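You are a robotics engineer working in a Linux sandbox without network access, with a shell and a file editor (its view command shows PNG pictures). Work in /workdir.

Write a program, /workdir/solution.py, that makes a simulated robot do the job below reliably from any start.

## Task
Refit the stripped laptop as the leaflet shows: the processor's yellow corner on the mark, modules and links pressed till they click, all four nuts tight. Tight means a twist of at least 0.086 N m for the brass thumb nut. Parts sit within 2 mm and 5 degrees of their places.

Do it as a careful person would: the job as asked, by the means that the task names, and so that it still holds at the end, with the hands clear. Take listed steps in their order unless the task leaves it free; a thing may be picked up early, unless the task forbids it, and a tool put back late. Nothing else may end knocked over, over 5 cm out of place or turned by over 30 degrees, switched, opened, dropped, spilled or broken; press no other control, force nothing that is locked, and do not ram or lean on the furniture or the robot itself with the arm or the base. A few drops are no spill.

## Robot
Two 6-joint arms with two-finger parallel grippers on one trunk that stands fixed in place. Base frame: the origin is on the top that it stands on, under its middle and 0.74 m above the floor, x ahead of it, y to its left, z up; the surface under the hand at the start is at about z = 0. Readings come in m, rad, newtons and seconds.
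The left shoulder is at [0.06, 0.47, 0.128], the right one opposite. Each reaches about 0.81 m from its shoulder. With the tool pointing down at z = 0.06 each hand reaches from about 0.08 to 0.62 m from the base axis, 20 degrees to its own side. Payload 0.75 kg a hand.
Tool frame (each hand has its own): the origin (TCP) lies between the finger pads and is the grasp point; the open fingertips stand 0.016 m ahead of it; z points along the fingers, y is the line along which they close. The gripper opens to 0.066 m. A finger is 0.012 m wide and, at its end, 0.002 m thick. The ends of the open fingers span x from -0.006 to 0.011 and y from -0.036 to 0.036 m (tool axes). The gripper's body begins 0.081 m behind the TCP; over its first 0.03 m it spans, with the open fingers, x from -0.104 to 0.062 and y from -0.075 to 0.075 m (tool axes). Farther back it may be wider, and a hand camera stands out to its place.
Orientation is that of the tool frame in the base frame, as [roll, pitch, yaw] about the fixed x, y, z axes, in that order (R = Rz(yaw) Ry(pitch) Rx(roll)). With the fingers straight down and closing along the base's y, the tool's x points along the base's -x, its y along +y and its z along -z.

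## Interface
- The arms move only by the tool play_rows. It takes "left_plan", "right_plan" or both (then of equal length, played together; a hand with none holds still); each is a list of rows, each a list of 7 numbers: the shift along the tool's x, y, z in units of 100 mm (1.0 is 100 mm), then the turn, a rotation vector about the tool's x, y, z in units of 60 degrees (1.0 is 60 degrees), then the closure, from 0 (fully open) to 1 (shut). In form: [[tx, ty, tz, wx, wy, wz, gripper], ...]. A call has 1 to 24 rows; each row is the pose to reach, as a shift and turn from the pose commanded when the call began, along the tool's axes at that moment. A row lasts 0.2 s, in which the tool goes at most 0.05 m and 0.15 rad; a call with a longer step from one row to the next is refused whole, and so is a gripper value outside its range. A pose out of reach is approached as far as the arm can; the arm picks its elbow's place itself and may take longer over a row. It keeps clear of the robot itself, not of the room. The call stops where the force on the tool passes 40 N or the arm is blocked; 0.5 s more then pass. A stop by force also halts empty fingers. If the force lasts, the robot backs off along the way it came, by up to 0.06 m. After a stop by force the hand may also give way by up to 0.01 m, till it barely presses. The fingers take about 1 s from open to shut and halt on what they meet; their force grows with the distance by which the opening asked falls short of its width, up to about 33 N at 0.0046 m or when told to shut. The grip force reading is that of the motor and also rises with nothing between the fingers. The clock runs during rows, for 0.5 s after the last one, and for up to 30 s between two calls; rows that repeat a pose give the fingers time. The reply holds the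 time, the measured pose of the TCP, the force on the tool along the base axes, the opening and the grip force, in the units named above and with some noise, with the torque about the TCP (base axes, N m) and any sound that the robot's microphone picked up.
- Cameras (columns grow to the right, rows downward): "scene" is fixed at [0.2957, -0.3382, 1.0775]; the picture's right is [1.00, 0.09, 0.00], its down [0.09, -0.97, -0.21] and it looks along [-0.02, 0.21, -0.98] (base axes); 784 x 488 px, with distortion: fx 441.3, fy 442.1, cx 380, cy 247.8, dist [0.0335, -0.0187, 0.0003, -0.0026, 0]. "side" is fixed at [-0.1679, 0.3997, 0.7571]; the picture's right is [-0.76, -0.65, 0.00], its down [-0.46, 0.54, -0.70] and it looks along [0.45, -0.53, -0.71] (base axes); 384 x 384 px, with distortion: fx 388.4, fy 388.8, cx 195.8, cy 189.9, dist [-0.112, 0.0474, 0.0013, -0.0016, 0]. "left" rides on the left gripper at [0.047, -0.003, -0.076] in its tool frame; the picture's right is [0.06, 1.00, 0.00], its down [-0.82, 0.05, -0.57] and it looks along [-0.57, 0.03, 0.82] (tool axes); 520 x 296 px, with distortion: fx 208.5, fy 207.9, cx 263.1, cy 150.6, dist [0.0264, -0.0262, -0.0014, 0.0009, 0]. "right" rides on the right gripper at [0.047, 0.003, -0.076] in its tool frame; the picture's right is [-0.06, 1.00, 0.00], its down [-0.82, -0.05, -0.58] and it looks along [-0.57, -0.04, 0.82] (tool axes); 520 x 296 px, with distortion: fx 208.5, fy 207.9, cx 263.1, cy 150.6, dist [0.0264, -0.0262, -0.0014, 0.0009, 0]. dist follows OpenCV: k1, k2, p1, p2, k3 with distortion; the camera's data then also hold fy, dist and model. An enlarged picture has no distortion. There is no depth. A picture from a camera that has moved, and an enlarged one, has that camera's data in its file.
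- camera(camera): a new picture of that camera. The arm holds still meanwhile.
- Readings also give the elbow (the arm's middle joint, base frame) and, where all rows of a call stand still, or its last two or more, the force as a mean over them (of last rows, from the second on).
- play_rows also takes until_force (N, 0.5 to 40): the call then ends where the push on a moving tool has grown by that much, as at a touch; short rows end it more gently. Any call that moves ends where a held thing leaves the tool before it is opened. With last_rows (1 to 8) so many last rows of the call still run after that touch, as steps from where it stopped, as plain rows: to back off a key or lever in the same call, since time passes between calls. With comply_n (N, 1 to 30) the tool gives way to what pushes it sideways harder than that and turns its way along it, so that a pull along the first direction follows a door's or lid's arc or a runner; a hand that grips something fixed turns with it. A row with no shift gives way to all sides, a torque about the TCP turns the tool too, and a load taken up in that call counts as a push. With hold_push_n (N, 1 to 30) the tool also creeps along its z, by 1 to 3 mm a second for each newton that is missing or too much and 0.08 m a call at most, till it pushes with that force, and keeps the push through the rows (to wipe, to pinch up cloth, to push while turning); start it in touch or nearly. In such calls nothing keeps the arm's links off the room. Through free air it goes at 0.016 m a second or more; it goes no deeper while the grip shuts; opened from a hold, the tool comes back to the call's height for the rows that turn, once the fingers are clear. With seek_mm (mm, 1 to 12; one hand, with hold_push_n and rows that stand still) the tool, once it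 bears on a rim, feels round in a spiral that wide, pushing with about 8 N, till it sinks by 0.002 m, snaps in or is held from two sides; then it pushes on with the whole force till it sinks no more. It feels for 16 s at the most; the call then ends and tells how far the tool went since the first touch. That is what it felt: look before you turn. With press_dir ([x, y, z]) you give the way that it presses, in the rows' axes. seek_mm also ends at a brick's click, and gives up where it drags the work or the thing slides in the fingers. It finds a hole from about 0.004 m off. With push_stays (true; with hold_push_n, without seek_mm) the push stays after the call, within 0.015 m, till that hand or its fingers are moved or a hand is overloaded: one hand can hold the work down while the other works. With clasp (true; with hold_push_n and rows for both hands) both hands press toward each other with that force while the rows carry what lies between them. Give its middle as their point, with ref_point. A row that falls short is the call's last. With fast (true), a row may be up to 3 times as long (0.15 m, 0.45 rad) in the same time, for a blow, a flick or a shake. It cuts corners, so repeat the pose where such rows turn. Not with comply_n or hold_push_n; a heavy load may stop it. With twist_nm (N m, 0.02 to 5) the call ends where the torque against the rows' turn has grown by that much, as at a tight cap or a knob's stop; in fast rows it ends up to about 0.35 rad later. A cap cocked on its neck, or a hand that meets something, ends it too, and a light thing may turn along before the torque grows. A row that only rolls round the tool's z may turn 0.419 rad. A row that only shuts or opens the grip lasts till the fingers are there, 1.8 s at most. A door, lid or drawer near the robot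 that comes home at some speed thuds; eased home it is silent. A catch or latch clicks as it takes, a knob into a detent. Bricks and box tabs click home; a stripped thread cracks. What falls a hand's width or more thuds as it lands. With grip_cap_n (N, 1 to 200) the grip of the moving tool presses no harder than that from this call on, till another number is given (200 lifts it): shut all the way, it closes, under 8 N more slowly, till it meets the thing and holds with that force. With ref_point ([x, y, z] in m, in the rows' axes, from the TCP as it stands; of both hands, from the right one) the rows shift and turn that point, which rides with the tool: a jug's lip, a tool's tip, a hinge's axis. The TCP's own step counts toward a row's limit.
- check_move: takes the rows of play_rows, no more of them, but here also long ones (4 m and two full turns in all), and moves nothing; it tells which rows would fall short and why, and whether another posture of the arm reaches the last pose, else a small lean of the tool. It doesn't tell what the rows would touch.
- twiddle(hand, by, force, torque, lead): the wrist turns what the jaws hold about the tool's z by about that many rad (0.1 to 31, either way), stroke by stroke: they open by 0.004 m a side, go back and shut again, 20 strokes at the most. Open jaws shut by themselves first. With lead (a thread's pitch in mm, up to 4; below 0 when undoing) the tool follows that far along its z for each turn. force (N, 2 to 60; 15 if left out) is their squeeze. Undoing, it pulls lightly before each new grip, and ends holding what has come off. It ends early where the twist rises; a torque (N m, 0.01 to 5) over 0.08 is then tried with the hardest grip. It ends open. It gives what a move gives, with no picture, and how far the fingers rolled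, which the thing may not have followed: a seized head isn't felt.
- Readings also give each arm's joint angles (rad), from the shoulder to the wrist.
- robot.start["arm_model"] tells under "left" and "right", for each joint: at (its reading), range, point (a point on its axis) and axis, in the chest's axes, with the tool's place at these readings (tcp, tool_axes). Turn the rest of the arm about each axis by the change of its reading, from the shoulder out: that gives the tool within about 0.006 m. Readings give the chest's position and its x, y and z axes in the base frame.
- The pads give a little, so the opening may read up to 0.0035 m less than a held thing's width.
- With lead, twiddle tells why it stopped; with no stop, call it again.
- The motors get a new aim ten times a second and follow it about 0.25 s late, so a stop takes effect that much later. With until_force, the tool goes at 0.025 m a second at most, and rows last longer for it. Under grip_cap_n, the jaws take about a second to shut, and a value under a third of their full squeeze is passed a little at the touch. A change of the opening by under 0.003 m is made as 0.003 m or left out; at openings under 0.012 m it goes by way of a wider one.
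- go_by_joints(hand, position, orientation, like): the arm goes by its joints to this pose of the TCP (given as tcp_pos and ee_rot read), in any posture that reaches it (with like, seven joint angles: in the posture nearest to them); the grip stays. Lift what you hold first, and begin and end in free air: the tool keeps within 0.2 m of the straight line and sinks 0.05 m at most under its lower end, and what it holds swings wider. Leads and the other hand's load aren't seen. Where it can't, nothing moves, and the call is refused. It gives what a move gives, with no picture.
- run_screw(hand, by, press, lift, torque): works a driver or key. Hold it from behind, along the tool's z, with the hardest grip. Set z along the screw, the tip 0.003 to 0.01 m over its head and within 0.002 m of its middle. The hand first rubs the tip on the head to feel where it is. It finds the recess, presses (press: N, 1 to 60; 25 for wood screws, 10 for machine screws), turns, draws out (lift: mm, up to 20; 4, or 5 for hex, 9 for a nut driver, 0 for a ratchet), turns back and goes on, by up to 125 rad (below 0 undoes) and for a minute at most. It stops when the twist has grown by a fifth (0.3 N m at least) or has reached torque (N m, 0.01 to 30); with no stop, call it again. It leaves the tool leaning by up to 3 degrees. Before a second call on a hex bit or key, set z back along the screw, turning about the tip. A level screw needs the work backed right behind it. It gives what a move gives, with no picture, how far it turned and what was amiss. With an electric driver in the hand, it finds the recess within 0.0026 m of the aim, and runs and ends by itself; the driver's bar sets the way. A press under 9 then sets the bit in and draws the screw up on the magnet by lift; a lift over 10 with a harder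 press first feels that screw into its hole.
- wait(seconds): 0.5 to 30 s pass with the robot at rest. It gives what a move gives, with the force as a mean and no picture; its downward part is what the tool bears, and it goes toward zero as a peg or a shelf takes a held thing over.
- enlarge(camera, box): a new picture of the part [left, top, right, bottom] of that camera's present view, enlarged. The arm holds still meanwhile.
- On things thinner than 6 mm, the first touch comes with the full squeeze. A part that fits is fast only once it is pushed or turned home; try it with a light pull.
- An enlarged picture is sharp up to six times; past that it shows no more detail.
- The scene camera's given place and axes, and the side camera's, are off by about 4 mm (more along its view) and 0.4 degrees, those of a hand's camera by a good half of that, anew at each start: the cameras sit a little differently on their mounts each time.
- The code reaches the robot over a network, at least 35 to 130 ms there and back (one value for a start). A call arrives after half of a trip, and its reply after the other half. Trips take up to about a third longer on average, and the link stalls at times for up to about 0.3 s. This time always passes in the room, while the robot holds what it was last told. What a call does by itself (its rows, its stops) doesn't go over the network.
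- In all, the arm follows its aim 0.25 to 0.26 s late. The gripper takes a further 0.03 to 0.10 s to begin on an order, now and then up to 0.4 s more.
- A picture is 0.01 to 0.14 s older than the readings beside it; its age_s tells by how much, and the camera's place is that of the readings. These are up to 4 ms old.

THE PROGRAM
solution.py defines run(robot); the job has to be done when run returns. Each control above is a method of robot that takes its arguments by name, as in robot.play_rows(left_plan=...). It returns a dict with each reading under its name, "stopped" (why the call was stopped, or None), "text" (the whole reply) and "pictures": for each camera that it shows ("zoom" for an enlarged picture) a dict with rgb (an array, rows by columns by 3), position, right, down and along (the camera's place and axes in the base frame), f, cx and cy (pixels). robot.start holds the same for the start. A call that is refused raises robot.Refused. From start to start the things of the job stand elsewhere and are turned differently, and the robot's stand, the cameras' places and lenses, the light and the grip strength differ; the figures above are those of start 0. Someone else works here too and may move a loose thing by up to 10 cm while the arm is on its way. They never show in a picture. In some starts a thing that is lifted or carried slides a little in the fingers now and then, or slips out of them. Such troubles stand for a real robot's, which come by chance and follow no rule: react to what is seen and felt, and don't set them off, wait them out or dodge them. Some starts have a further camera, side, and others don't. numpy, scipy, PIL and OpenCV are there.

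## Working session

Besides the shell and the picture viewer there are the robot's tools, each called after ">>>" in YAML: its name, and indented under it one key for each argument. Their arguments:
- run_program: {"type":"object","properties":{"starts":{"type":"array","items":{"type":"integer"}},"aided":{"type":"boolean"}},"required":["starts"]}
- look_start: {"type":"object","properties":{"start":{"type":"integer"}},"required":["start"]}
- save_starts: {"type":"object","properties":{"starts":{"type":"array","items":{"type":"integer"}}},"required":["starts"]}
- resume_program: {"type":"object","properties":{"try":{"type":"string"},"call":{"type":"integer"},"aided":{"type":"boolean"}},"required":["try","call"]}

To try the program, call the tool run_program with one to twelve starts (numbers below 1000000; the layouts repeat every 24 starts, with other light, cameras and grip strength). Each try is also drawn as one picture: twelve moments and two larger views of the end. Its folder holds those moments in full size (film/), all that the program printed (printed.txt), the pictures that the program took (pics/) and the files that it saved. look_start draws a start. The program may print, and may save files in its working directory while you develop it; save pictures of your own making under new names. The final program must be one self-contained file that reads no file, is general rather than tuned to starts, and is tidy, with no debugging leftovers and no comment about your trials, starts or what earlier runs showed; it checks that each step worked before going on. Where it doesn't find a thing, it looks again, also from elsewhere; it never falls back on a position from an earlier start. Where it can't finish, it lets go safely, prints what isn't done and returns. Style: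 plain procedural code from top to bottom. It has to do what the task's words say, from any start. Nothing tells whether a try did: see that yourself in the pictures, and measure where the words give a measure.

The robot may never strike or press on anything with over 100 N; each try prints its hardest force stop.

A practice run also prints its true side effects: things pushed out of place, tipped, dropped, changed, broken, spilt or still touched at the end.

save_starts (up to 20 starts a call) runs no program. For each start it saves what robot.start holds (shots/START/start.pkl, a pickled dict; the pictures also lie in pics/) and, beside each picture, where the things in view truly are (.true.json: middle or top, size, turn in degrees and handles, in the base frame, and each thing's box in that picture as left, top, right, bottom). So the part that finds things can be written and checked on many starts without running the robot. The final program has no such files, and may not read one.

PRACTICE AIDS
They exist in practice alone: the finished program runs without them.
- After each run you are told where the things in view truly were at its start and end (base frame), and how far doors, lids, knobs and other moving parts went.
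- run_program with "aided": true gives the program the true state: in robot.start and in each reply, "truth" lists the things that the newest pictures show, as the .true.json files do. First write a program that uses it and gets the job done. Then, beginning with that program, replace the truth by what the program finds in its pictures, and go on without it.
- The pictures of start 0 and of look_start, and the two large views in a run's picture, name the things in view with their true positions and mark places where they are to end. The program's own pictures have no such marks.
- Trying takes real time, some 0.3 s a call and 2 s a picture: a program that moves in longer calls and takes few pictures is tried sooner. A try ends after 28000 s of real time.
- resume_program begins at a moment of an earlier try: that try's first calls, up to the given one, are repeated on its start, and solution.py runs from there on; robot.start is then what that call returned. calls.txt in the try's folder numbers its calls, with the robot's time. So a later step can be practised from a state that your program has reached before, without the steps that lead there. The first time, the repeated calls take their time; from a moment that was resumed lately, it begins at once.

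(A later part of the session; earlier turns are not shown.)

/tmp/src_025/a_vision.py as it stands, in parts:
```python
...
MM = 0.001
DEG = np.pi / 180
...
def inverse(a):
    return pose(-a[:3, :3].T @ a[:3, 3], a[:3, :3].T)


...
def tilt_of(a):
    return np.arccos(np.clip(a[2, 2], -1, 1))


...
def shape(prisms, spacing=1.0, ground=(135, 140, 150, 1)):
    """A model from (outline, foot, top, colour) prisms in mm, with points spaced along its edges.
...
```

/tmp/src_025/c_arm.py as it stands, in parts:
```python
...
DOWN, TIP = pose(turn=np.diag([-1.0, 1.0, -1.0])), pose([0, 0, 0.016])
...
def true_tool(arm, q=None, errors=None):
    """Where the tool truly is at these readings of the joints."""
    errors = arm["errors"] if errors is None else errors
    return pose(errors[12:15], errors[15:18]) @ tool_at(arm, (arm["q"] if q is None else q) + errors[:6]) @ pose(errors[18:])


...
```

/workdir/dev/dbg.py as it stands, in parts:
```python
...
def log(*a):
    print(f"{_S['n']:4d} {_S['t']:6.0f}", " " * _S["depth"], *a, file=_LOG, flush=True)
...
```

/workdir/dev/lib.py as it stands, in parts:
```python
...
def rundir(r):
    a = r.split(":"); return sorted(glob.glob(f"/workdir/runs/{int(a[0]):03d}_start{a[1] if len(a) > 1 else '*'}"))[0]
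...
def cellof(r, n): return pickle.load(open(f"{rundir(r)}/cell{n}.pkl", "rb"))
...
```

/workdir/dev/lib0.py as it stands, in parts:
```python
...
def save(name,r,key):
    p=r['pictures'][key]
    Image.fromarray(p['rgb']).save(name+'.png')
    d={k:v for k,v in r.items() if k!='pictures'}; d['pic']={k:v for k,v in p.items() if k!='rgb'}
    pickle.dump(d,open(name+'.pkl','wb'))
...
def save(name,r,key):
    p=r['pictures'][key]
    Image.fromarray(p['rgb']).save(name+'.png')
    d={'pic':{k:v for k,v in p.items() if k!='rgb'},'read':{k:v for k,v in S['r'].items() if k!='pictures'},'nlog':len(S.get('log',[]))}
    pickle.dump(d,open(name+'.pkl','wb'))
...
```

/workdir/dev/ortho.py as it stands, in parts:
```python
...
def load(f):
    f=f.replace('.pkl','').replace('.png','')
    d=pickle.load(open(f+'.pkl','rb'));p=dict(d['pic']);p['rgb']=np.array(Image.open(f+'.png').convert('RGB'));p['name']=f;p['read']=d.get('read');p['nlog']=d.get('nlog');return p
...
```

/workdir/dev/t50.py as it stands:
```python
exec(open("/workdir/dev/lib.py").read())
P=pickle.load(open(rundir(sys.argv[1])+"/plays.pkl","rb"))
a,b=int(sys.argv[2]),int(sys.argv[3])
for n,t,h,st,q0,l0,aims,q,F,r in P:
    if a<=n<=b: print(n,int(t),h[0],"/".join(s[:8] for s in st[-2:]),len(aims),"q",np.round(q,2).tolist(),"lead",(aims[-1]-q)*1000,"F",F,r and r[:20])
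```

View /tmp/a.png

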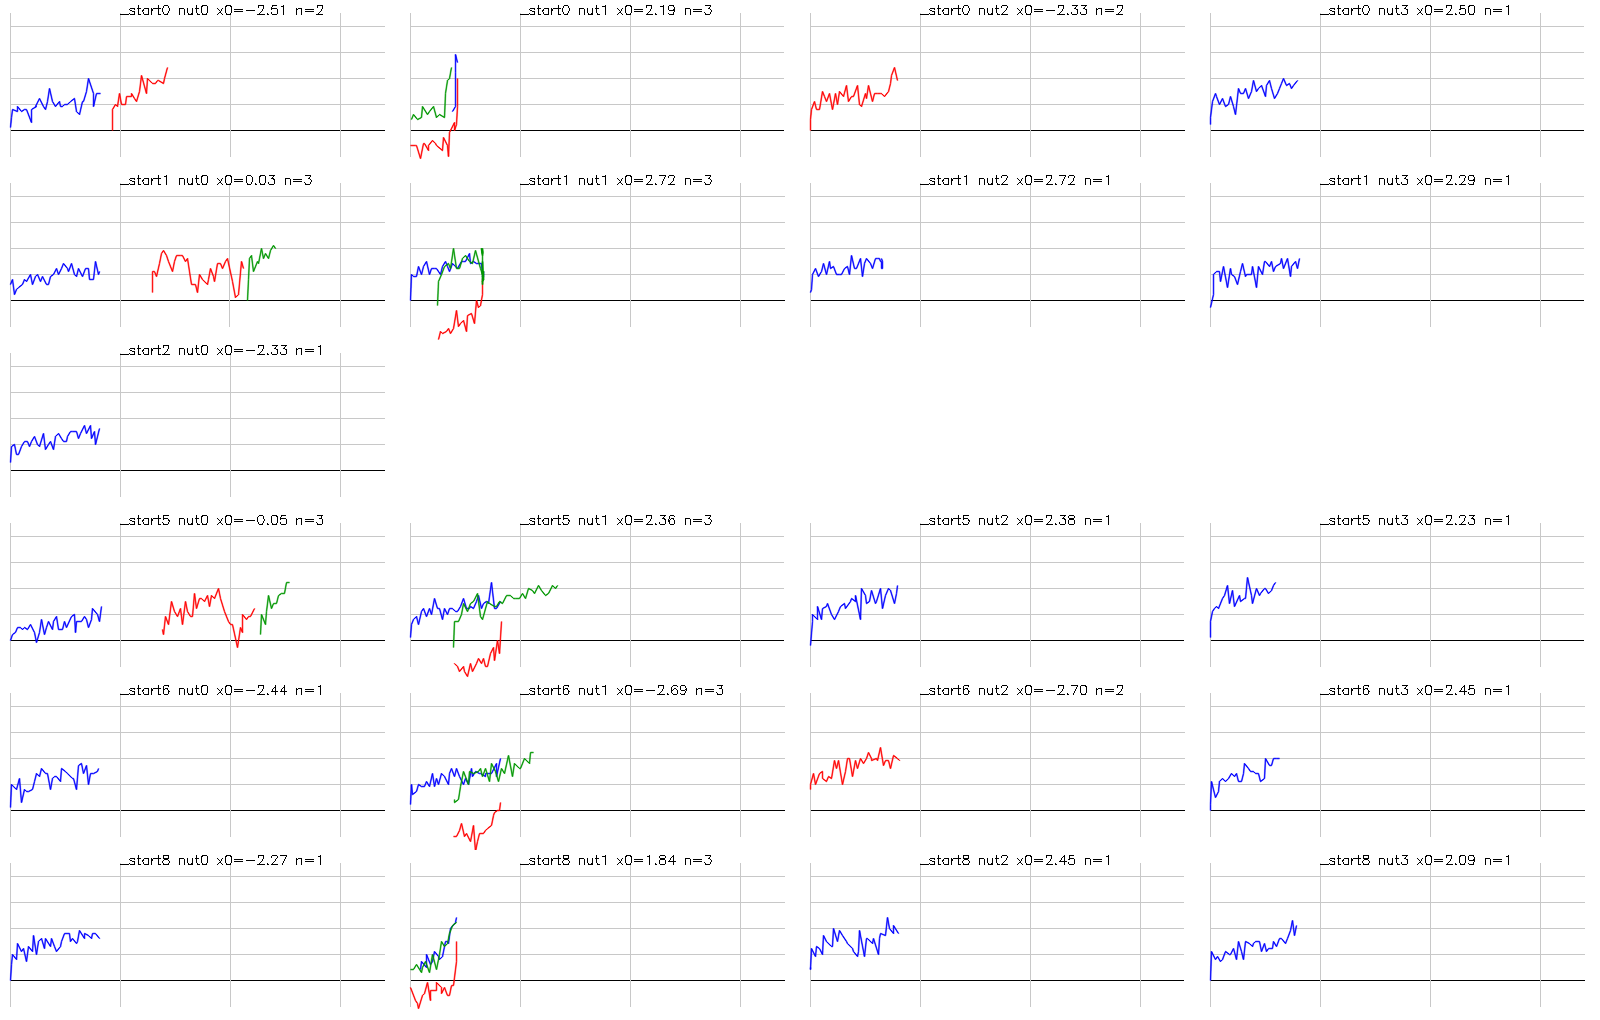

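```bash
cd /workdir && for s in 0 8; do awk '/===== nut 1/,/===== radio/' runs/025_start$s/log.txt | grep -E "plan|stroke |grip_anew|RESULT|inspect|match" | grep -v REPLY | sed 's/stopped in row.*commanded pose is//' | cut -c1-170 | tail -14; done; for s in 1 5; do awk '/===== nut 0/,/===== nut 1/' runs/025_start$s/log.txt | grep -E "plan|stroke " | grep -v REPLY| sed 's/stopped in row.*commanded pose is//' | cut -c1-170 | tail -6; done
```

```text
 787   1038    grip_anew -> True
 789   1052    stroke None q6 2.730 twist 0.0 tip [-32.   44.6  35.7] lead [ -3.6 -10.7   4.8  -1.9  -9.4  15.8] F [0.1 1.9 8.2] 13.7 []
 801   1072    grip_anew -> True
 803   1084    stroke None q6 2.728 twist 0.04 tip [-32.8  44.7  34.7] lead [-3.5 -7.4  4.2 -3.2 -7.7 15.3] F [-2.3 -2.1 10.8] 13.0 []
 816   1106    grip_anew -> True
 818   1116    stroke None q6 2.734 twist 0.03 tip [-33.3  45.1  34.2] lead [ -5.4 -10.7   7.6   2.2  -9.3   9.5] F [0.1 1.7 8.4] 13.0 []
 832   1138    grip_anew -> True
 834   1150    stroke None q6 2.735 twist 0.06 tip [-33.9  45.1  34.2] lead [-1.9 -7.4  3.1 -0.1 -3.7 10.4] F [1.4 1.1 8. ] 13.0 []
 847   1171    grip_anew -> True
 849   1186    stroke  q6 2.389 twist -0.05 tip [-33.6  45.1  34.1] lead [  0.  -19.6  -8.5   0.    0.9   0. ] F [2.3 3.4 2. ] 13.2 []
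 912   1242    match nut [-33.2 46.0 29.8 h0.0 t0.3] s0.48 d [-0.2 -0.  -0. ][-0.2  0.2  0. ] d111_nut
 912   1242    match nut [-33.2 46.0 29.8 h0.0 t0.3] s0.48 d [-0.2 -0.  -0. ][-0.2  0.2  0. ] d112_nut
 912   1242   inspect -> True
 914   1248  RESULT nut 1 True [-33.2 46.0 29.8 h0.0 t0.3] truth [90. 49.  5.] z[0.0, 0.009] yaw 67.0 tilt 0
 938   1177    grip_anew -> True
 940   1189    stroke None q6 2.748 twist 0.03 tip [-32.7  46.1  34.1] lead [  1.9 -11.8   8.3   5.6  -7.1  -0.6] F [0.4 0.4 7.4] 12.8 []
 951   1209    grip_anew -> True
 953   1220    stroke None q6 2.731 twist 0.06 tip [-32.7  46.1  34.3] lead [ -0.5 -11.5   7.6   2.4  -6.4   5.2] F [0.9 2.6 7.9] 12.8 []
 967   1243    grip_anew -> True
 969   1255    stroke None q6 2.744 twist 0.01 tip [-32.3  45.8  33.7] lead [ -2.1 -10.5   4.6   3.6  -6.5   6. ] F [0.6 1.1 8.2] 12.8 []
 983   1277    grip_anew -> True
 985   1292    stroke None q6 2.731 twist 0.06 tip [-32.   45.9  32.2] lead [-1.1 -9.7 -2.6  0.8 -1.3 10.7] F [-1.4 -0.8  8. ] 12.8 []
 999   1315    grip_anew -> True
1001   1327    stroke  q6 1.890 twist -0.02 tip [-32.5  46.5  34.1] lead [  0.  -21.5  -8.5   0.    1.    0. ] F [1.7 1.5 2.1] 12.8 []
1076   1400    match nut [-33.2 46.0 29.9 h0.0 t0.2] s0.65 d [-0.2  0.   0.1][0.2 0.2 0. ] d151_nut
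1076   1400    match nut [-33.2 46.0 29.9 h0.0 t0.2] s0.65 d [-0.2  0.   0.1][0.2 0.2 0. ] d152_nut
1076   1400   inspect -> True
1078   1406  RESULT nut 1 True [-33.2 46.0 29.9 h0.0 t0.2] truth [128.  50.   5.] z[0.0, 0.009] yaw 160.0 tilt 0
 523    643    stroke None q6 2.737 twist 0.02 tip [33.  47.5 33.8] lead [-1.3 -6.3 -3.1  1.5 -1.4  8.1] F [2.3 2.6 8.9] 13.0 []
 539    676    stroke None q6 2.739 twist 0.06 tip [33.2 47.4 33.5] lead [  2.3  -6.    2.2   0.1 -10.7   7.9] F [-1.8 -2.3  9. ] 13.0 []
 553    705    stroke None q6 2.737 twist -0.01 tip [31.7 47.7 34.7] lead [  3.9 -10.4   5.5  -4.6  -6.9   7.6] F [2.1 3.2 9. ] 13.0 []
 566    734    stroke  q6 0.031 twist -0.03 tip [32.8 45.3 35. ] lead [  0.  -21.5  -8.5   0.    1.6   0. ] F [-0.8  0.3 -1.8] 12.8 []
 614    779    stroke   q6 0.679 twist -0.06 tip [32.4 45.7 35.1] lead [  0.  -21.5  -8.5   0.    1.6   0. ] F [-0.6  0.  -0.6] 13.0 []
 662    823    stroke   q6 1.114 twist -0.09 tip [32.2 46.  34.7] lead [  0.  -21.5  -8.5   0.    1.6   0. ] F [-0.8 -1.1 -2.2] 13.0 []
 571    759    stroke None q6 2.731 twist 0.05 tip [33.6 46.8 34.7] lead [  1.1 -10.   -0.3   0.3  -3.9   3.8] F [ 1.2  1.5 10.3] 12.9 []
 585    793    stroke None q6 2.739 twist 0.05 tip [32.9 46.7 34.6] lead [ 0.  -8.  -0.2  0.9 -4.4  5.7] F [0.4 1.8 9.6] 12.9 []
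 598    825    stroke None q6 2.736 twist 0.04 tip [32.7 46.7 34.7] lead [ 4.3 -8.  -0.4  2.1 -4.  -0.1] F [ 0.8  0.3 10.4] 12.9 []
 611    855    stroke  q6 -0.043 twist -0.05 tip [32.7 46.2 34.9] lead [  0.  -21.   -8.5   0.    0.6   0. ] F [-0.1 -0.3  1.3] 12.9 []
 659    903    stroke   q6 0.650 twist -0.03 tip [32.7 46.5 34.7] lead [  0.  -21.   -8.5   0.    0.6   0. ] F [-0.2  2.1  0.4] 12.9 []
 707    950    stroke   q6 1.098 twist -0.11 tip [32.8 46.8 34.4] lead [  0.  -21.   -8.5   0.    0.7   0. ] F [ 0.7 -0.2 -1.3] 12.9 []
```

```bash
cd /workdir && cat > dev/t56.py <<'EOF'
exec(open("/workdir/dev/lib.py").read())
for r,n,stud in (("25:0",856,(-33,46)),("25:8",1018,(-33,46)),("25:1",625,(33,46)),("25:1",650,(33,46)),("25:5",690,(33,46)),("25:5",700,(33,46))):
    P=pickle.load(open(rundir(r)+"/plays.pkl","rb"))
    cs=sorted(int(f.split("cell")[1][:-4]) for f in glob.glob(rundir(r)+"/cell*.pkl")); cell=cellof(r,min(c for c in cs if c>n))
    p=[p for p in P if p[0]<=n][-1]; arm=[a for a in cell["arms"] if a["hand"]==p[2]][0]
    T=inverse(cell["laptop"])@true_tool(arm,p[7])
    print(r,n,p[2],"q6",round(p[7][5],2),"F",p[8],"y dir",np.degrees(np.arctan2(T[1,1],T[0,1])).round(),"x dir",np.degrees(np.arctan2(T[1,0],T[0,0])).round(),"tip",(T@TIP)[:3,3]/MM-[*stud,0], "tilt",180-tilt_of(T)/DEG)
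EOF
python dev/t56.py; ls runs/025_start0/pics | sed -n '1,3p'; grep -n "^85[0-9]\|^ *85[0-9]" runs/025_start0/calls.txt | head; ls runs/025_start0/pics | grep -E "^0?8[45]"
```

```text
25:0 856 right q6 2.41 F [ 0.7  0.1 -1.5] y dir 93.0 x dir -177.0 tip [ 1.6 -0.4 34.1] tilt 0.4501258777746102
25:8 1018 right q6 2.01 F [-1.5 -2.2 -1.8] y dir 121.0 x dir -149.0 tip [ 2.3  1.7 34.2] tilt 0.31842311753445074
25:1 625 right q6 0.74 F [-0.  -1.1 -1.9] y dir -168.0 x dir -78.0 tip [-0.7  1.7 34.9] tilt 0.2070763092908976
25:1 650 right q6 0.98 F [1.7 1.3 4. ] y dir 178.0 x dir -92.0 tip [-0.3  2.  34.5] tilt 0.279372398249393
25:5 690 right q6 0.91 F [1.3 0.9 1.4] y dir -174.0 x dir -84.0 tip [-0.6  3.8 34.6] tilt 0.3780920768317628
25:5 700 right q6 1.01 F [-1.4 -2.9  0.1] y dir -180.0 x dir -90.0 tip [-0.2  3.9 34.2] tilt 0.31435863968349054
000_left.json
000_left.png
000_right.json
850:850 1186.3 s camera
851:851 1187.5 s play_rows
852:852 1187.6 s camera
853:853 1188.8 s play_rows
854:854 1190.0 s play_rows
855:855 1191.2 s play_rows
856:856 1192.3 s play_rows
857:857 1192.4 s camera
858:858 1192.5 s camera
859:859 1193.7 s play_rows
```

```bash
cd /workdir && cat > dev/t57.py <<'EOF'
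exec(open("/workdir/dev/lib.py").read())
for d in sorted(glob.glob("/workdir/runs/02[45]_start*")):
    P=pickle.load(open(d+"/plays.pkl","rb"))
    marks=[(int(l.split()[0]),l.split("=====")[1].strip()) for l in open(d+"/log.txt") if "=====" in l]+[(99999,"")]
    for (a,name),(b,_) in zip(marks,marks[1:]):
        if name.startswith("nut"):
            tot=0; out=[]; first=0
            for n,t,h,st,q0,l0,aims,q,F,r in P:
                if a<=n<b and ("stroke" in st or "withstands_twist" in st):
                    if "thread_on" in st: first+=1; tot=0
                    tot+=q[5]-q0[5]
                    if r: out.append(f"{tot:.2f}@{q[5]:.2f}")
            print(d[-10:],name,h,"tries",first,out,f"end {tot:.2f}")
EOF
python dev/t57.py
```

```text
24_start14 nut 0 left tries 1 ['38.03@2.40'] end 38.04
24_start14 nut 1 left tries 1 ['41.18@0.09'] end 41.19
24_start14 nut 2 left tries 1 ['37.95@2.41'] end 37.96
24_start14 nut 3 left tries 1 ['37.58@1.90'] end 37.62
024_start2 nut 0 left tries 2 ['38.51@-2.57'] end 38.51
024_start2 nut 1 left tries 0 [] end 0.00
024_start3 nut 0 left tries 1 ['38.69@-2.40'] end 38.73
024_start3 nut 1 left tries 2 ['37.87@2.17'] end 37.92
024_start3 nut 2 left tries 1 ['37.96@2.42'] end 37.96
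024_start3 nut 3 left tries 1 ['38.15@2.45'] end 38.15
025_start0 nut 0 left tries 2 ['38.58@-2.50', '38.66@-2.03'] end 38.66
025_start0 nut 1 left tries 1 ['37.98@2.39'] end 37.98
025_start0 nut 2 left tries 1 ['37.54@1.99', '37.95@-2.32'] end 37.95
025_start0 nut 3 left tries 1 ['38.13@2.50'] end 38.13
025_start1 nut 0 left tries 1 ['41.14@0.03', '41.38@0.68', '41.40@1.11'] end 41.40
025_start1 nut 1 left tries 2 ['0.64@-2.11', '38.31@2.72'] end 38.31
025_start1 nut 2 left tries 1 ['38.29@2.72'] end 38.29
025_start1 nut 3 left tries 1 ['37.99@2.29'] end 37.99
025_start2 nut 0 right tries 1 ['38.74@-2.33'] end 38.74
025_start2 nut 1 right tries 2 [] end 5.47
025_start5 nut 0 left tries 2 ['40.99@-0.04', '41.28@0.65', '41.31@1.10'] end 41.31
025_start5 nut 1 left tries 1 ['37.96@2.36'] end 37.96
025_start5 nut 2 left tries 1 ['37.92@2.38'] end 37.92
025_start5 nut 3 left tries 1 ['37.89@2.23'] end 37.89
025_start6 nut 0 left tries 1 ['38.66@-2.44'] end 38.66
025_start6 nut 1 left tries 1 ['38.40@-2.69'] end 38.40
025_start6 nut 2 left tries 1 ['37.75@2.14', '37.78@-2.70'] end 37.78
025_start6 nut 3 left tries 1 ['38.14@2.45'] end 38.14
025_start8 nut 0 left tries 1 ['38.78@-2.27'] end 38.78
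025_start8 nut 1 left tries 1 ['37.52@1.89'] end 37.52
025_start8 nut 2 left tries 1 ['38.01@2.45'] end 38.01
025_start8 nut 3 left tries 1 ['37.72@2.10'] end 37.72
025_start9 nut 0 right tries 9 [] end 82.15
```

```bash
cd /workdir && ls runs/025_start0/pics | wc -l; ls runs/025_start0/pics | grep png | tr '\n' ' ' | cut -c1-600; echo; awk '/== nut 1/,/== nut 2/' runs/025_start8/ramp.txt | cut -c1-70 | awk '{printf "%s:%s/%s/%s/%s/%s | ", $1,$3,$5,$7,$9,$11}'; grep -c camera runs/025_start0/calls.txt
```

```text
542
000_left.png 000_right.png 000_scene.png 000_side.png 006_zoom.png 007_zoom.png 008_zoom.png 009_zoom.png 010_zoom.png 011_zoom.png 012_zoom.png 016_zoom.png 017_zoom.png 020_zoom.png 025_zoom.png 029_zoom.png 032_zoom.png 036_zoom.png 043_zoom.png 044_zoom.png 047_zoom.png 052_zoom.png 055_zoom.png 059_zoom.png 063_zoom.png 072_zoom.png 075_zoom.png 093_zoom.png 094_zoom.png 1007_zoom.png 1008_zoom.png 1014_zoom.png 1019_zoom.png 1033_zoom.png 1034_zoom.png 1058_zoom.png 1059_zoom.png 1063_zoom.png 1083_zoom.png 1084_zoom.png 1092_zoom.png 1096_zoom.png 1110_zoom.png 1111_zoom.png 1124_zoom.p

==:1/1.88956610716051/-0.02/tilt/ | 1003:-1.2/13.2/0.04/-3.91/12.8 | 1005:3.6/20.4/0.07/-3.18/12.8 | 1006:22.5/13.5/0.05/-1.38/12.8 | 1007:25.4/22.6/0.1/4.64/12.8 | 1008:44.4/15.6/0.06/-1.87/12.8 | 1010:51.3/20.7/0.07/-3.03/12.8 | 1011:61.9/22.1/0.11/-2.41/12.8 | 1012:78.8/17.2/0.09/2.42/12.8 | 1013:84.4/23.6/0.08/2.99/12.8 | 1015:98.2/21.8/0.09/-2.59/12.8 | 1016:109.8/22.2/0.15/2.99/12.8 | 1017:119.7/24.3/0.15/3.86/12.8 | 1018:124.4/31.6/0.14/-1.8/12.8 | 1020:132.9/35.1/0.2/-1.54/12.8 | 1021:154.5/25.5/0.22/-0.98/12.8 | 1022:159.4/32.6/0.24/1.79/12.8 | end:tilt//// | --://// | 1024:0.0/20.6/0.15/1.05/12.8 | 1026:0.0/8.6/0.07/0.66/12.8 | 1027:-11.3/7.9/-0.02/2.74/12.8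 | 1028:-21.2/5.7/-0.02/1.3/12.8 | 1029:-28.8/1.4/-0.06/1.29/12.8 | 1031:-37.7/-1.7/-0.06/0.96/12.8 | 1032:-52.4/1.0/-0.03/0.83/12.8 | 1033:-66.0/2.6/-0.05/0.66/12.8 | 1034:-69.0/-6.4/-0.03/1.91/12.8 | 1036:-89.0/1.6/-0.01/3.06/12.8 | 1037:-92.0/-7.4/-0.04/2.59/12.8 | 1038:-115.9/4.5/-0.04/2.53/12.8 | 1039:-115.0/-8.4/-0.08/1.96/12.8 | 1041:-131.9/-3.5/-0.01/2.82/12.8 | 1042:-143.8/-3.7/-0.05/-3.27/12.8 | 1043:-152.2/-7.2/-0.06/1.73/12.8 | 1044:-169.4/-2.1/-0.11/0.35/12.8 | 1046:-176.0/-7.4/-0.09/-2.98/12.8 | 1047:-186.3/-9.2/-0.08/-4.01/12.8 | 1048:-210.2/2.8/-0.03/2.24/12.8 | end:tilt//// | --://// | 1050:1.4/16.3/0.04/-2.21/12.8 | 1052:17.5/15.3/0.04/-0.77/12.8 | 1053:29.5/18.2/0.06/0.04/12.8 | 1054:52.8/10.0/0.03/-1.48/12.8 | 1055:57.7/20.0/0.05/-0.72/12.8 | 1057:69.1/23.7/0.07/0.08/12.8 | 1058:89.5/18.2/0.03/-1.17/12.8 | 1059:101.1/21.6/0.1/0.08/12.8 | 1060:121.9/15.9/0.04/-3.53/12.8 | 1062:133.5/19.2/0.1/-1.45/12.8 | 1063:145.2/22.6/0.15/2.81/12.8 | 1064:158.8/24.0/0.13/1.6/12.8 | 1065:169.4/28.4/0.14/-0.61/12.8 | 1067:180.6/32.2/0.18/-0.02/12.8 | 1068:195.4/32.4/0.21/2.2/12.8 | 1069:209.3/33.5/0.22/0.2/12.8 | end:tilt//// | ==:2/2.451620522545955/-0.13/tilt/ | 68
```

```bash
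cd /workdir && ls runs/025_start0/pics | grep png | grep -v zoom | tr '\n' ' ' | cut -c1-900; echo; ls runs/025_start8/pics | grep png | grep -v zoom | tr '\n' ' ' | cut -c1-700
```

```text
000_left.png 000_right.png 000_scene.png 000_side.png 1559_right.png 1561_right.png 1566_right.png 1571_right.png 1576_right.png 1581_right.png 1586_right.png 1591_right.png 1596_right.png 1601_right.png 1605_right.png 1619_right.png 1621_right.png 1626_right.png 1631_right.png 1636_right.png 1641_right.png 1647_right.png 1652_right.png 1657_right.png 1662_right.png 1666_right.png 1846_right.png 1848_right.png 1853_right.png 1858_right.png 1863_right.png 1868_right.png 1873_right.png 1878_right.png 1883_right.png 1888_right.png 1892_right.png 637_right.png 639_right.png 644_right.png 649_right.png 654_right.png 659_right.png 665_right.png 670_right.png 675_right.png 680_right.png 684_right.png 686_right.png 688_right.png 693_right.png 698_right.png 703_right.png 709_right.png 714_right.png 718_right.png 905_right.png 907_right.png 912_right.png 913_right.png 915_right.png 920_right.png 9

000_left.png 000_right.png 000_scene.png 000_side.png 1059_right.png 1061_right.png 1067_right.png 1072_right.png 1077_right.png 1081_right.png 1083_right.png 1088_right.png 1093_right.png 1098_right.png 1103_right.png 1107_right.png 1109_right.png 1114_right.png 1119_right.png 1124_right.png 1128_right.png 1756_right.png 1758_right.png 1763_right.png 1768_right.png 1773_right.png 1778_right.png 1783_right.png 1788_right.png 1793_right.png 1798_right.png 1802_right.png 1995_right.png 1997_right.png 2002_right.png 2007_right.png 2012_right.png 2017_right.png 2022_right.png 2027_right.png 2032_right.png 2037_right.png 2041_right.png 826_right.png 828_right.png 833_right.png 838_right.png 843_r
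```

```bash
cd /workdir && python - <<'EOF'
from PIL import Image
fs=["runs/025_start0/pics/913_right.png","runs/025_start8/pics/1081_right.png","runs/025_start0/pics/718_right.png","runs/025_start8/pics/1128_right.png"]
W=Image.new("RGB",(1600,1000))
for k,f in enumerate(fs):
    im=Image.open(f); print(im.size); W.paste(im.crop((130,60,390,222)).resize((800,500),Image.LANCZOS),(k%2*800,k//2*500))
W.save("/tmp/a.jpg",quality=92)
EOF
```

```text
(520, 296)
(520, 296)
(520, 296)
(520, 296)
```

View /tmp/a.jpg

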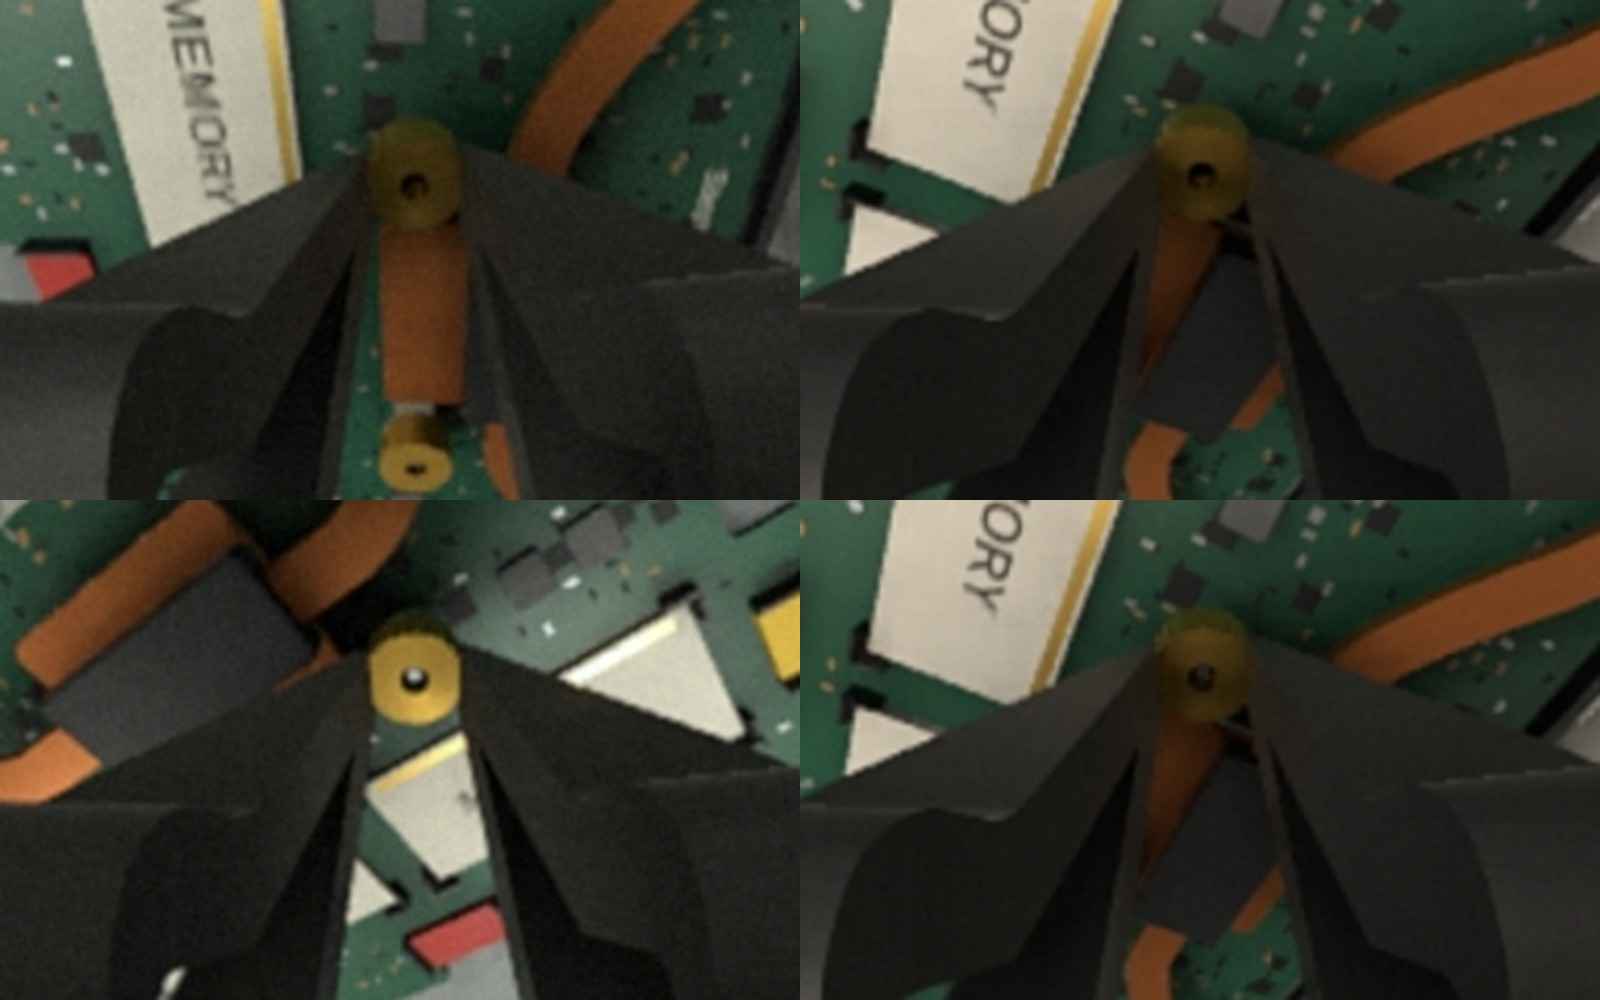

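```bash
cd /workdir && F='opening|travel|learn|match|steer|lower|lifted'; head -150 runs/025_start4/log.txt | grep -v -E "$F" | cut -c1-190 | head -62
```

```text
   2      3  park left
   4      8  park right
  15      8  laptop [312.1 -36.8   0. ] -89.78043286167791 1s
  17     14  park left
  19     17  park right
  30     17  laptop [312.7 -39.2   0. ] -89.76676338729509 1s
  30     17  survey 41s d003_survey
  30     17      radiocard [-326.7 -35.4 12.7 h-0.1 t0.1]
  30     17      fan [-230.2 88.5 6.8 h0.0 t0.1]
  30     17      fan [234.3 88.6 7.0 h-0.0 t0.1]
  30     17      memorymodule [-323.3 28.1 10.1 h-0.2 t0.3]
  30     17      memorymodule [-317.5 93.5 6.1 h-0.6 t2.5]
  30     17      battery [-333.2 228.1 7.5 h-83.0 t4.4]
  30     17      heatsink [0.4 147.1 7.6 h0.0 t0.0]
  30     17      portboard [331.8 3.6 9.2 h-0.1 t0.2]
  30     17      yellowlink [406.8 8.8 8.6 h-100.9 t0.1]
  30     17      drive [253.0 171.8 10.3 h-0.1 t0.3]
  30     17      bluespeaker [-315.3 -144.7 3.6 h-172.7 t8.6]
  30     17      drive [370.4 172.1 10.0 h0.1 t0.2]
  30     17      redspeaker [538.7 117.5 24.3 h-77.5 t21.0]
  30     17      topplednut [303.1 2.7 8.5 h179.0 t0.1]
  30     17      topplednut [295.4 2.3 8.1 h-176.8 t0.1]
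  30     17      topplednut [94.8 12.3 8.6 h-178.0 t0.1]
  30     17      topplednut [395.0 14.0 12.4 h175.6 t3.7]
  32     52    park right
  52     79  calibrated True [ 16.3   1.4  -1.9 -52.9 -18.4 -27.9   0.3   0.8   1.1  -0.8  -1.8  -0.7   4.1   3.9   0.1   0.7  -0.9   4.5   1.4  -1.4  -0.1]
  54     86    park left
  74    114  calibrated True [ -1.9   4.6  -9.  -46.2  50.2 -69.7  -5.6  -0.5   1.3   1.3  -5.2   1.7   6.6   2.4  -0.3   0.9   1.7  18.7   0.9  -0.5   0.2]
  74    114  ===== blue speaker 0
  76    114   plan blue speaker [-315.3 -144.7 3.6 h-172.7 t8.6] left lean 0 cost 0.3 final True open 50 hold [-0.  -2.4 20. ] goal [-138.0 -76.0 17.0 h0.0 t0.0] 0s
  78    123     park right
  82    128    recognise bluespeaker [-317.5 -145.1 5.8 h-172.3 t7.6] s0.76 d [ 2.1 -0.2  2.2][ 0.9 -0.6  0.4] d032_rbluespeaker
  82    128   spot -> True
  83    128   plan blue speaker [-317.5 -145.1 5.8 h-172.3 t7.6] left lean 0 cost 0.0 final True open 50 hold [-0.  -2.4 20. ] goal [-138.0 -76.0 17.0 h0.0 t0.0] 0s
  96    143   take -> True
 141    183   put -> True
 147    189   inspect -> True
 147    189  RESULT blue speaker 0 True [-137.7 -75.6 17.3 h0.0 t0.7] truth [233.  92.  23.] z[0.017, 0.029] yaw -90.0 tilt 0
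 147    189  ===== red speaker 0
 148    189   plan red speaker [538.7 117.5 24.3 h-77.5 t21.0] right lean 0 cost 0.2 final True open 50 hold [ 0.   2.4 20. ] goal [138.0 -76.0 17.0 h0.0 t0.0] 0s
 151    198     park left
 152    200       REPLY play_rows stopped in row 8 (right hand): the force on the tool passed its limit at 40 N (the readings are from after the stop); the commanded pose is now the measured
 154    201    recognise redspeaker [540.8 117.8 23.5 h-77.5 t0.0] s-0.27 d [0.1 2.3 0. ][21.   0.4 -0. ] d043_rredspeaker
 154    201   spot -> False
 156    204   park left
 158    207   park right
 168    207   survey 10s d046_survey
 168    207       redspeaker [-130.7 -74.8 14.2 h3.4 t0.3]
 172    207    REPLY check_move None {'left hand would fall short': 'row 5, 6, 7, 8, 9, 10 (row 5: joint 6 at its end (1 is at the shoulder); short by 0.029 m and 1.169 rad; another posture 
 172    207   plan red speaker [-130.7 -74.8 14.2 h3.4 t0.3] right lean -20 cost 9.2 final True open 66 hold [-4.6  0.  25.6] goal [138.0 -76.0 17.0 h0.0 t0.0] 5s
 176    232    recognise redspeaker [-137.7 -75.6 16.5 h-1.1 t0.1] s0.38 d [-7.  -0.4  2.3][ 0.   0.2 -4.5] d047_rredspeaker
 176    232   spot -> True
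 177    232    REPLY check_move None {'left hand would fall short': 'row 5, 6, 7, 8, 9, 10 (row 5: the arm would meet the other arm; short by 0.052 m and 0.017 rad; no clear posture reaches 
 178    232    REPLY check_move None {'left hand would fall short': 'row 5, 6, 7, 8, 9, 10 (row 5: the arm would meet the other arm; short by 0.087 m and 0.052 rad; no clear posture reaches 
 179    232    REPLY check_move None {'left hand would fall short': 'row 5, 6, 7, 8, 9, 10 (row 5: the arm would meet the other arm; short by 0.087 m and 3.613 rad; no clear posture reaches 
 179    232   plan red speaker [-137.7 -75.6 16.5 h-1.1 t0.1] left lean 0 cost 3.4 final False open 50 hold [-0.  -2.4 22.8] goal [-35.0 -70.0 17.0 h90.0 t0.0] 4s
 181    244     park right
 196    263   take -> True
 207    275   put -> True
```

View /workdir/runs/025_start4/d001_survey.jpg

```text
The path /workdir/runs/025_start4/d001_survey.jpg does not exist. Please provide a valid path.
```

View /workdir/runs/025_start4/d003_survey.jpg

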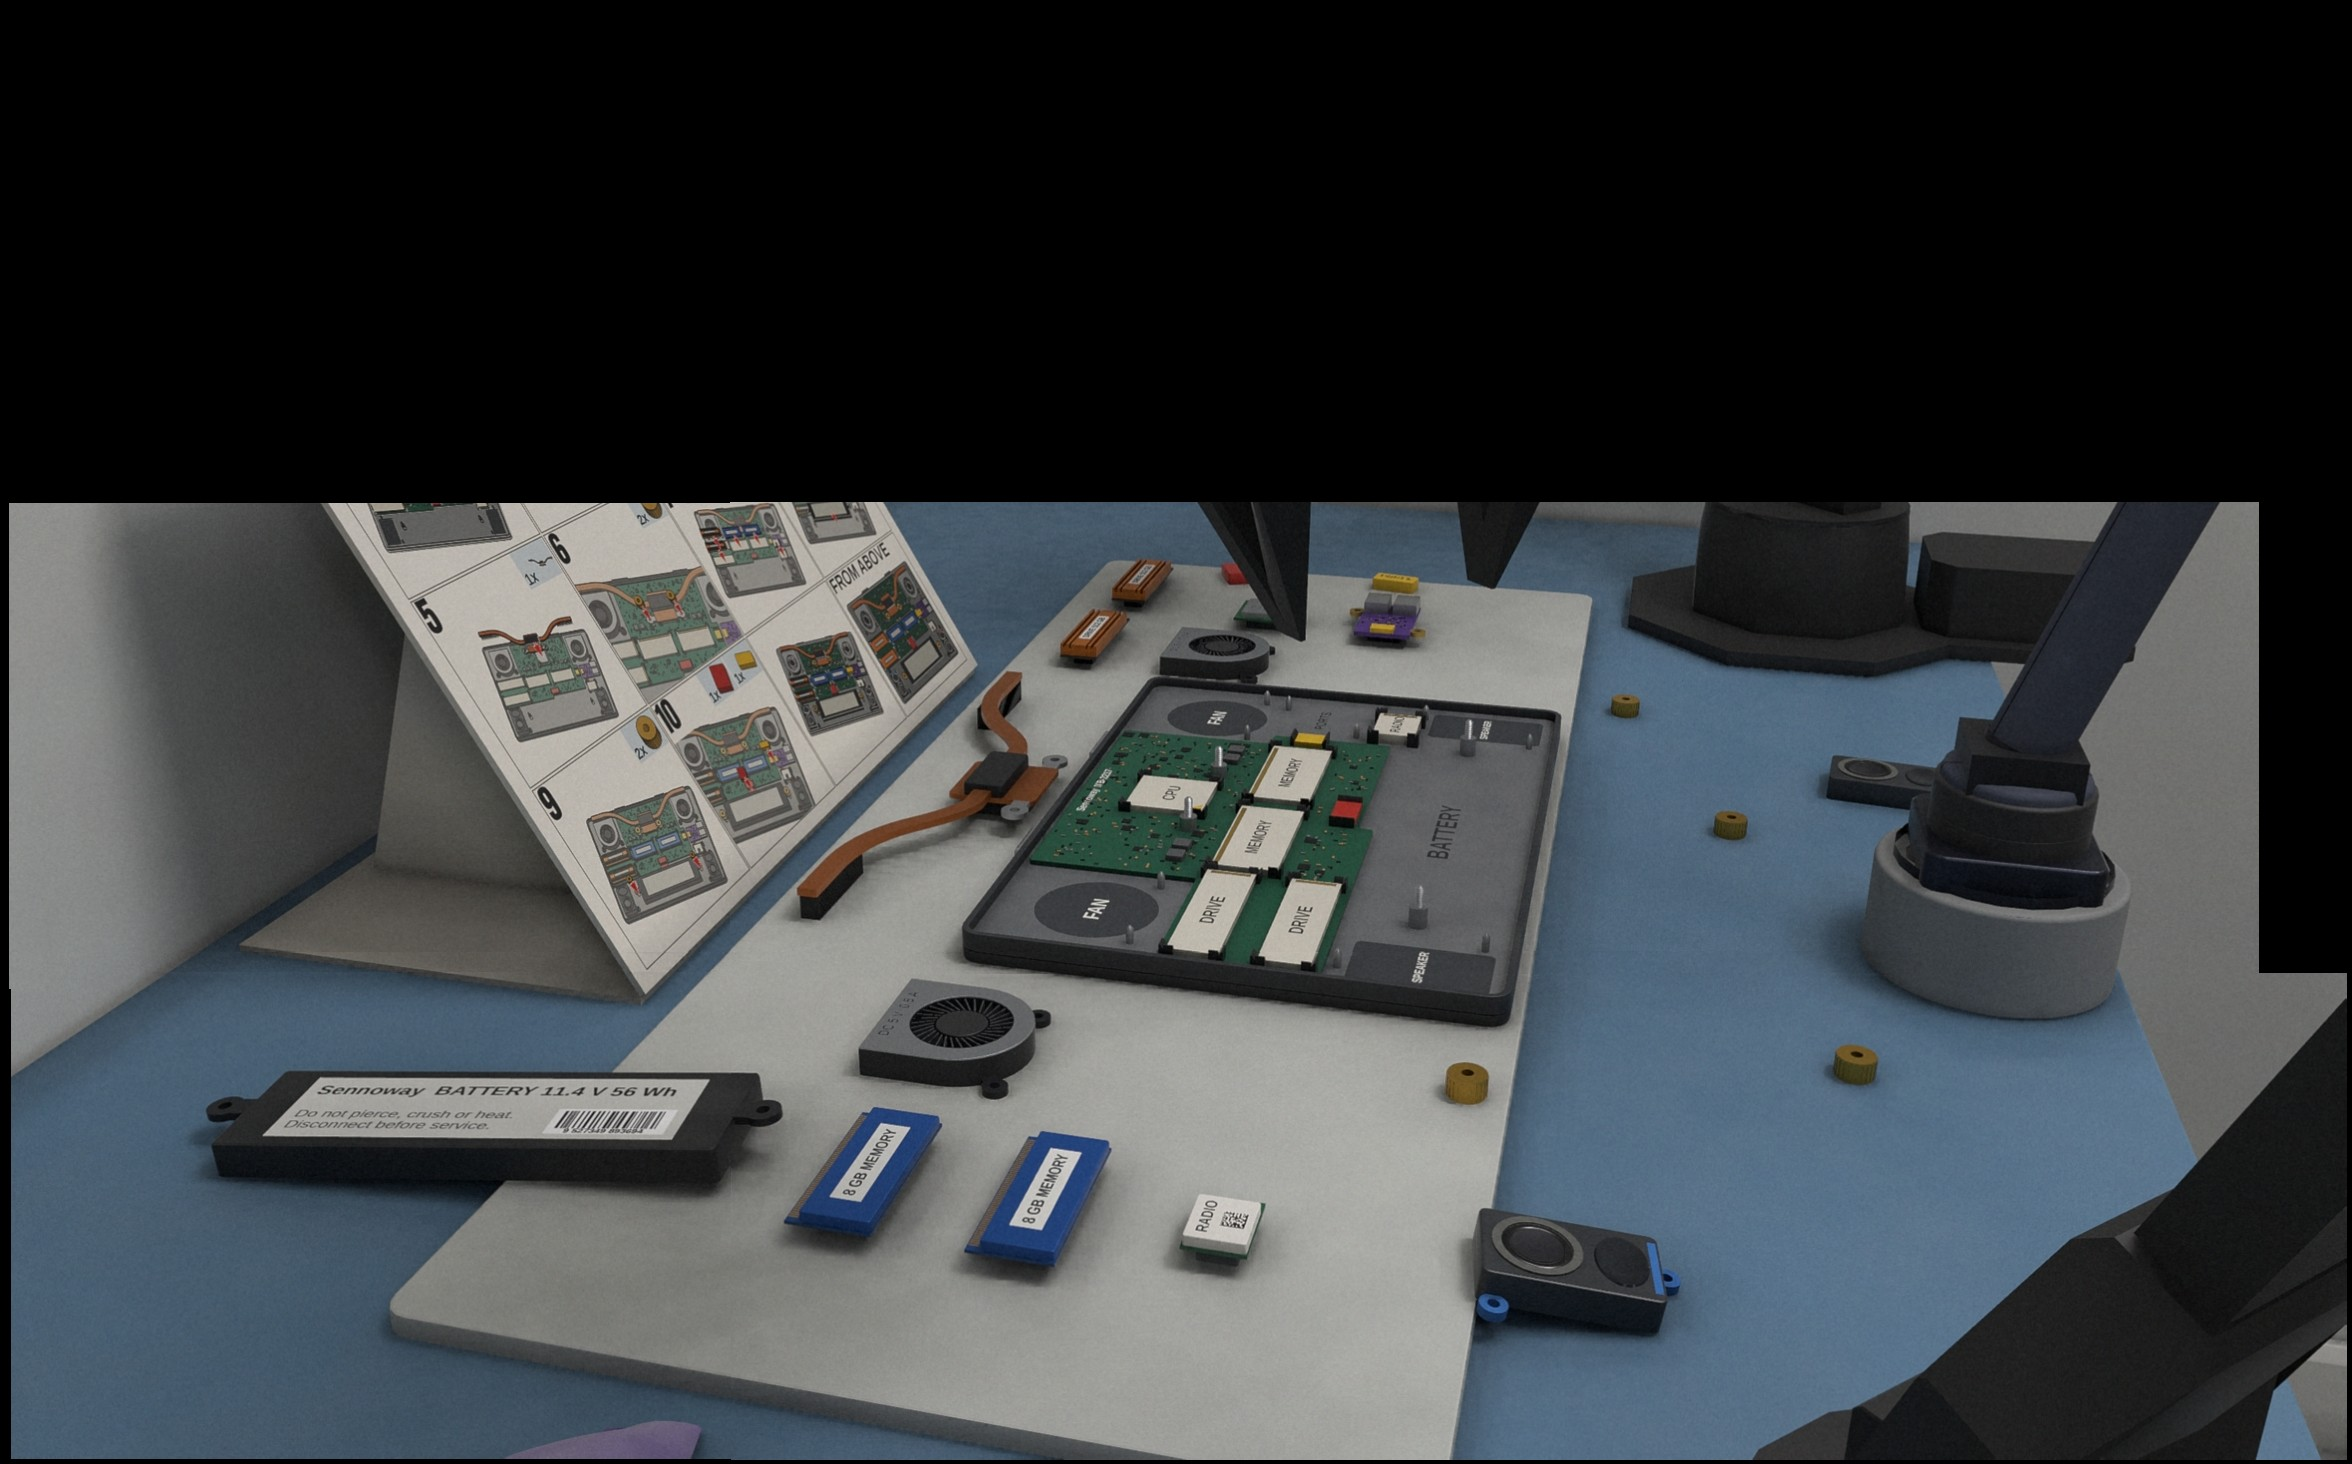

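```bash
cd /workdir && python - <<'EOF'
import cv2,glob,numpy as np
ims=[cv2.imread(f"runs/025_start4/pics/000_{c}.png") for c in ("scene","side") if glob.glob(f"runs/025_start4/pics/000_{c}.png")]
ims.append(cv2.imread("runs/025_start4/d046_survey.jpg"))
ims=[cv2.resize(i,None,fx=488/i.shape[0],fy=488/i.shape[0],interpolation=cv2.INTER_AREA) for i in ims]
cv2.imwrite("/tmp/a.jpg",np.hstack(ims))
EOF
cat runs/025_start4/pics/000_scene.json | head -c 600; python dev/t50.py 25:4 148 156 | cut -c1-200
```

```text
{"position": [0.1619, 0.824, 0.4008], "right": [-0.9666, -0.2562, 0.0], "down": [-0.0945, 0.3566, -0.9295], "along": [0.2381, -0.8984, -0.3689], "f": 665.7, "cx": 380.0, "cy": 247.8, "fy": 666.9, "dist": [0.0335, -0.0187, 0.0003, -0.0026, 0], "model": "radial", "age_s": 0.079}150 196 l park/play 27 q [0.3, -0.6, 2.05, 0.06, 1.71, 0.01] lead [13.2 -9.3 -3.4 -4.7  8.1  8.2] F [ 1.9 -0.5 -0.1] None
152 199 r travel/play 9 q [-0.45, -0.03, 1.89, 0.23, 1.41, 0.54] lead [ -52.4  337.1 -261.6   95.8   -5.9  327.5] F [ 3.1 -2.1  0.4] stopped in row 8 (ri
153 201 r set_open/play 3 q [-0.46, -0.03, 1.89, 0.23, 1.41, 0.54] lead [  1.9 -12.4 -10.6  -2.3   3.1   0.3] F [ 4.1 -1.9  0.4] None
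155 203 l park/play 1 q [0.31, -0.6, 2.05, 0.06, 1.71, 0.02] lead [ 4.8  1.8 -3.8 -2.   0.7  4.6] F [-0.3 -0.9 -0.1] None
```

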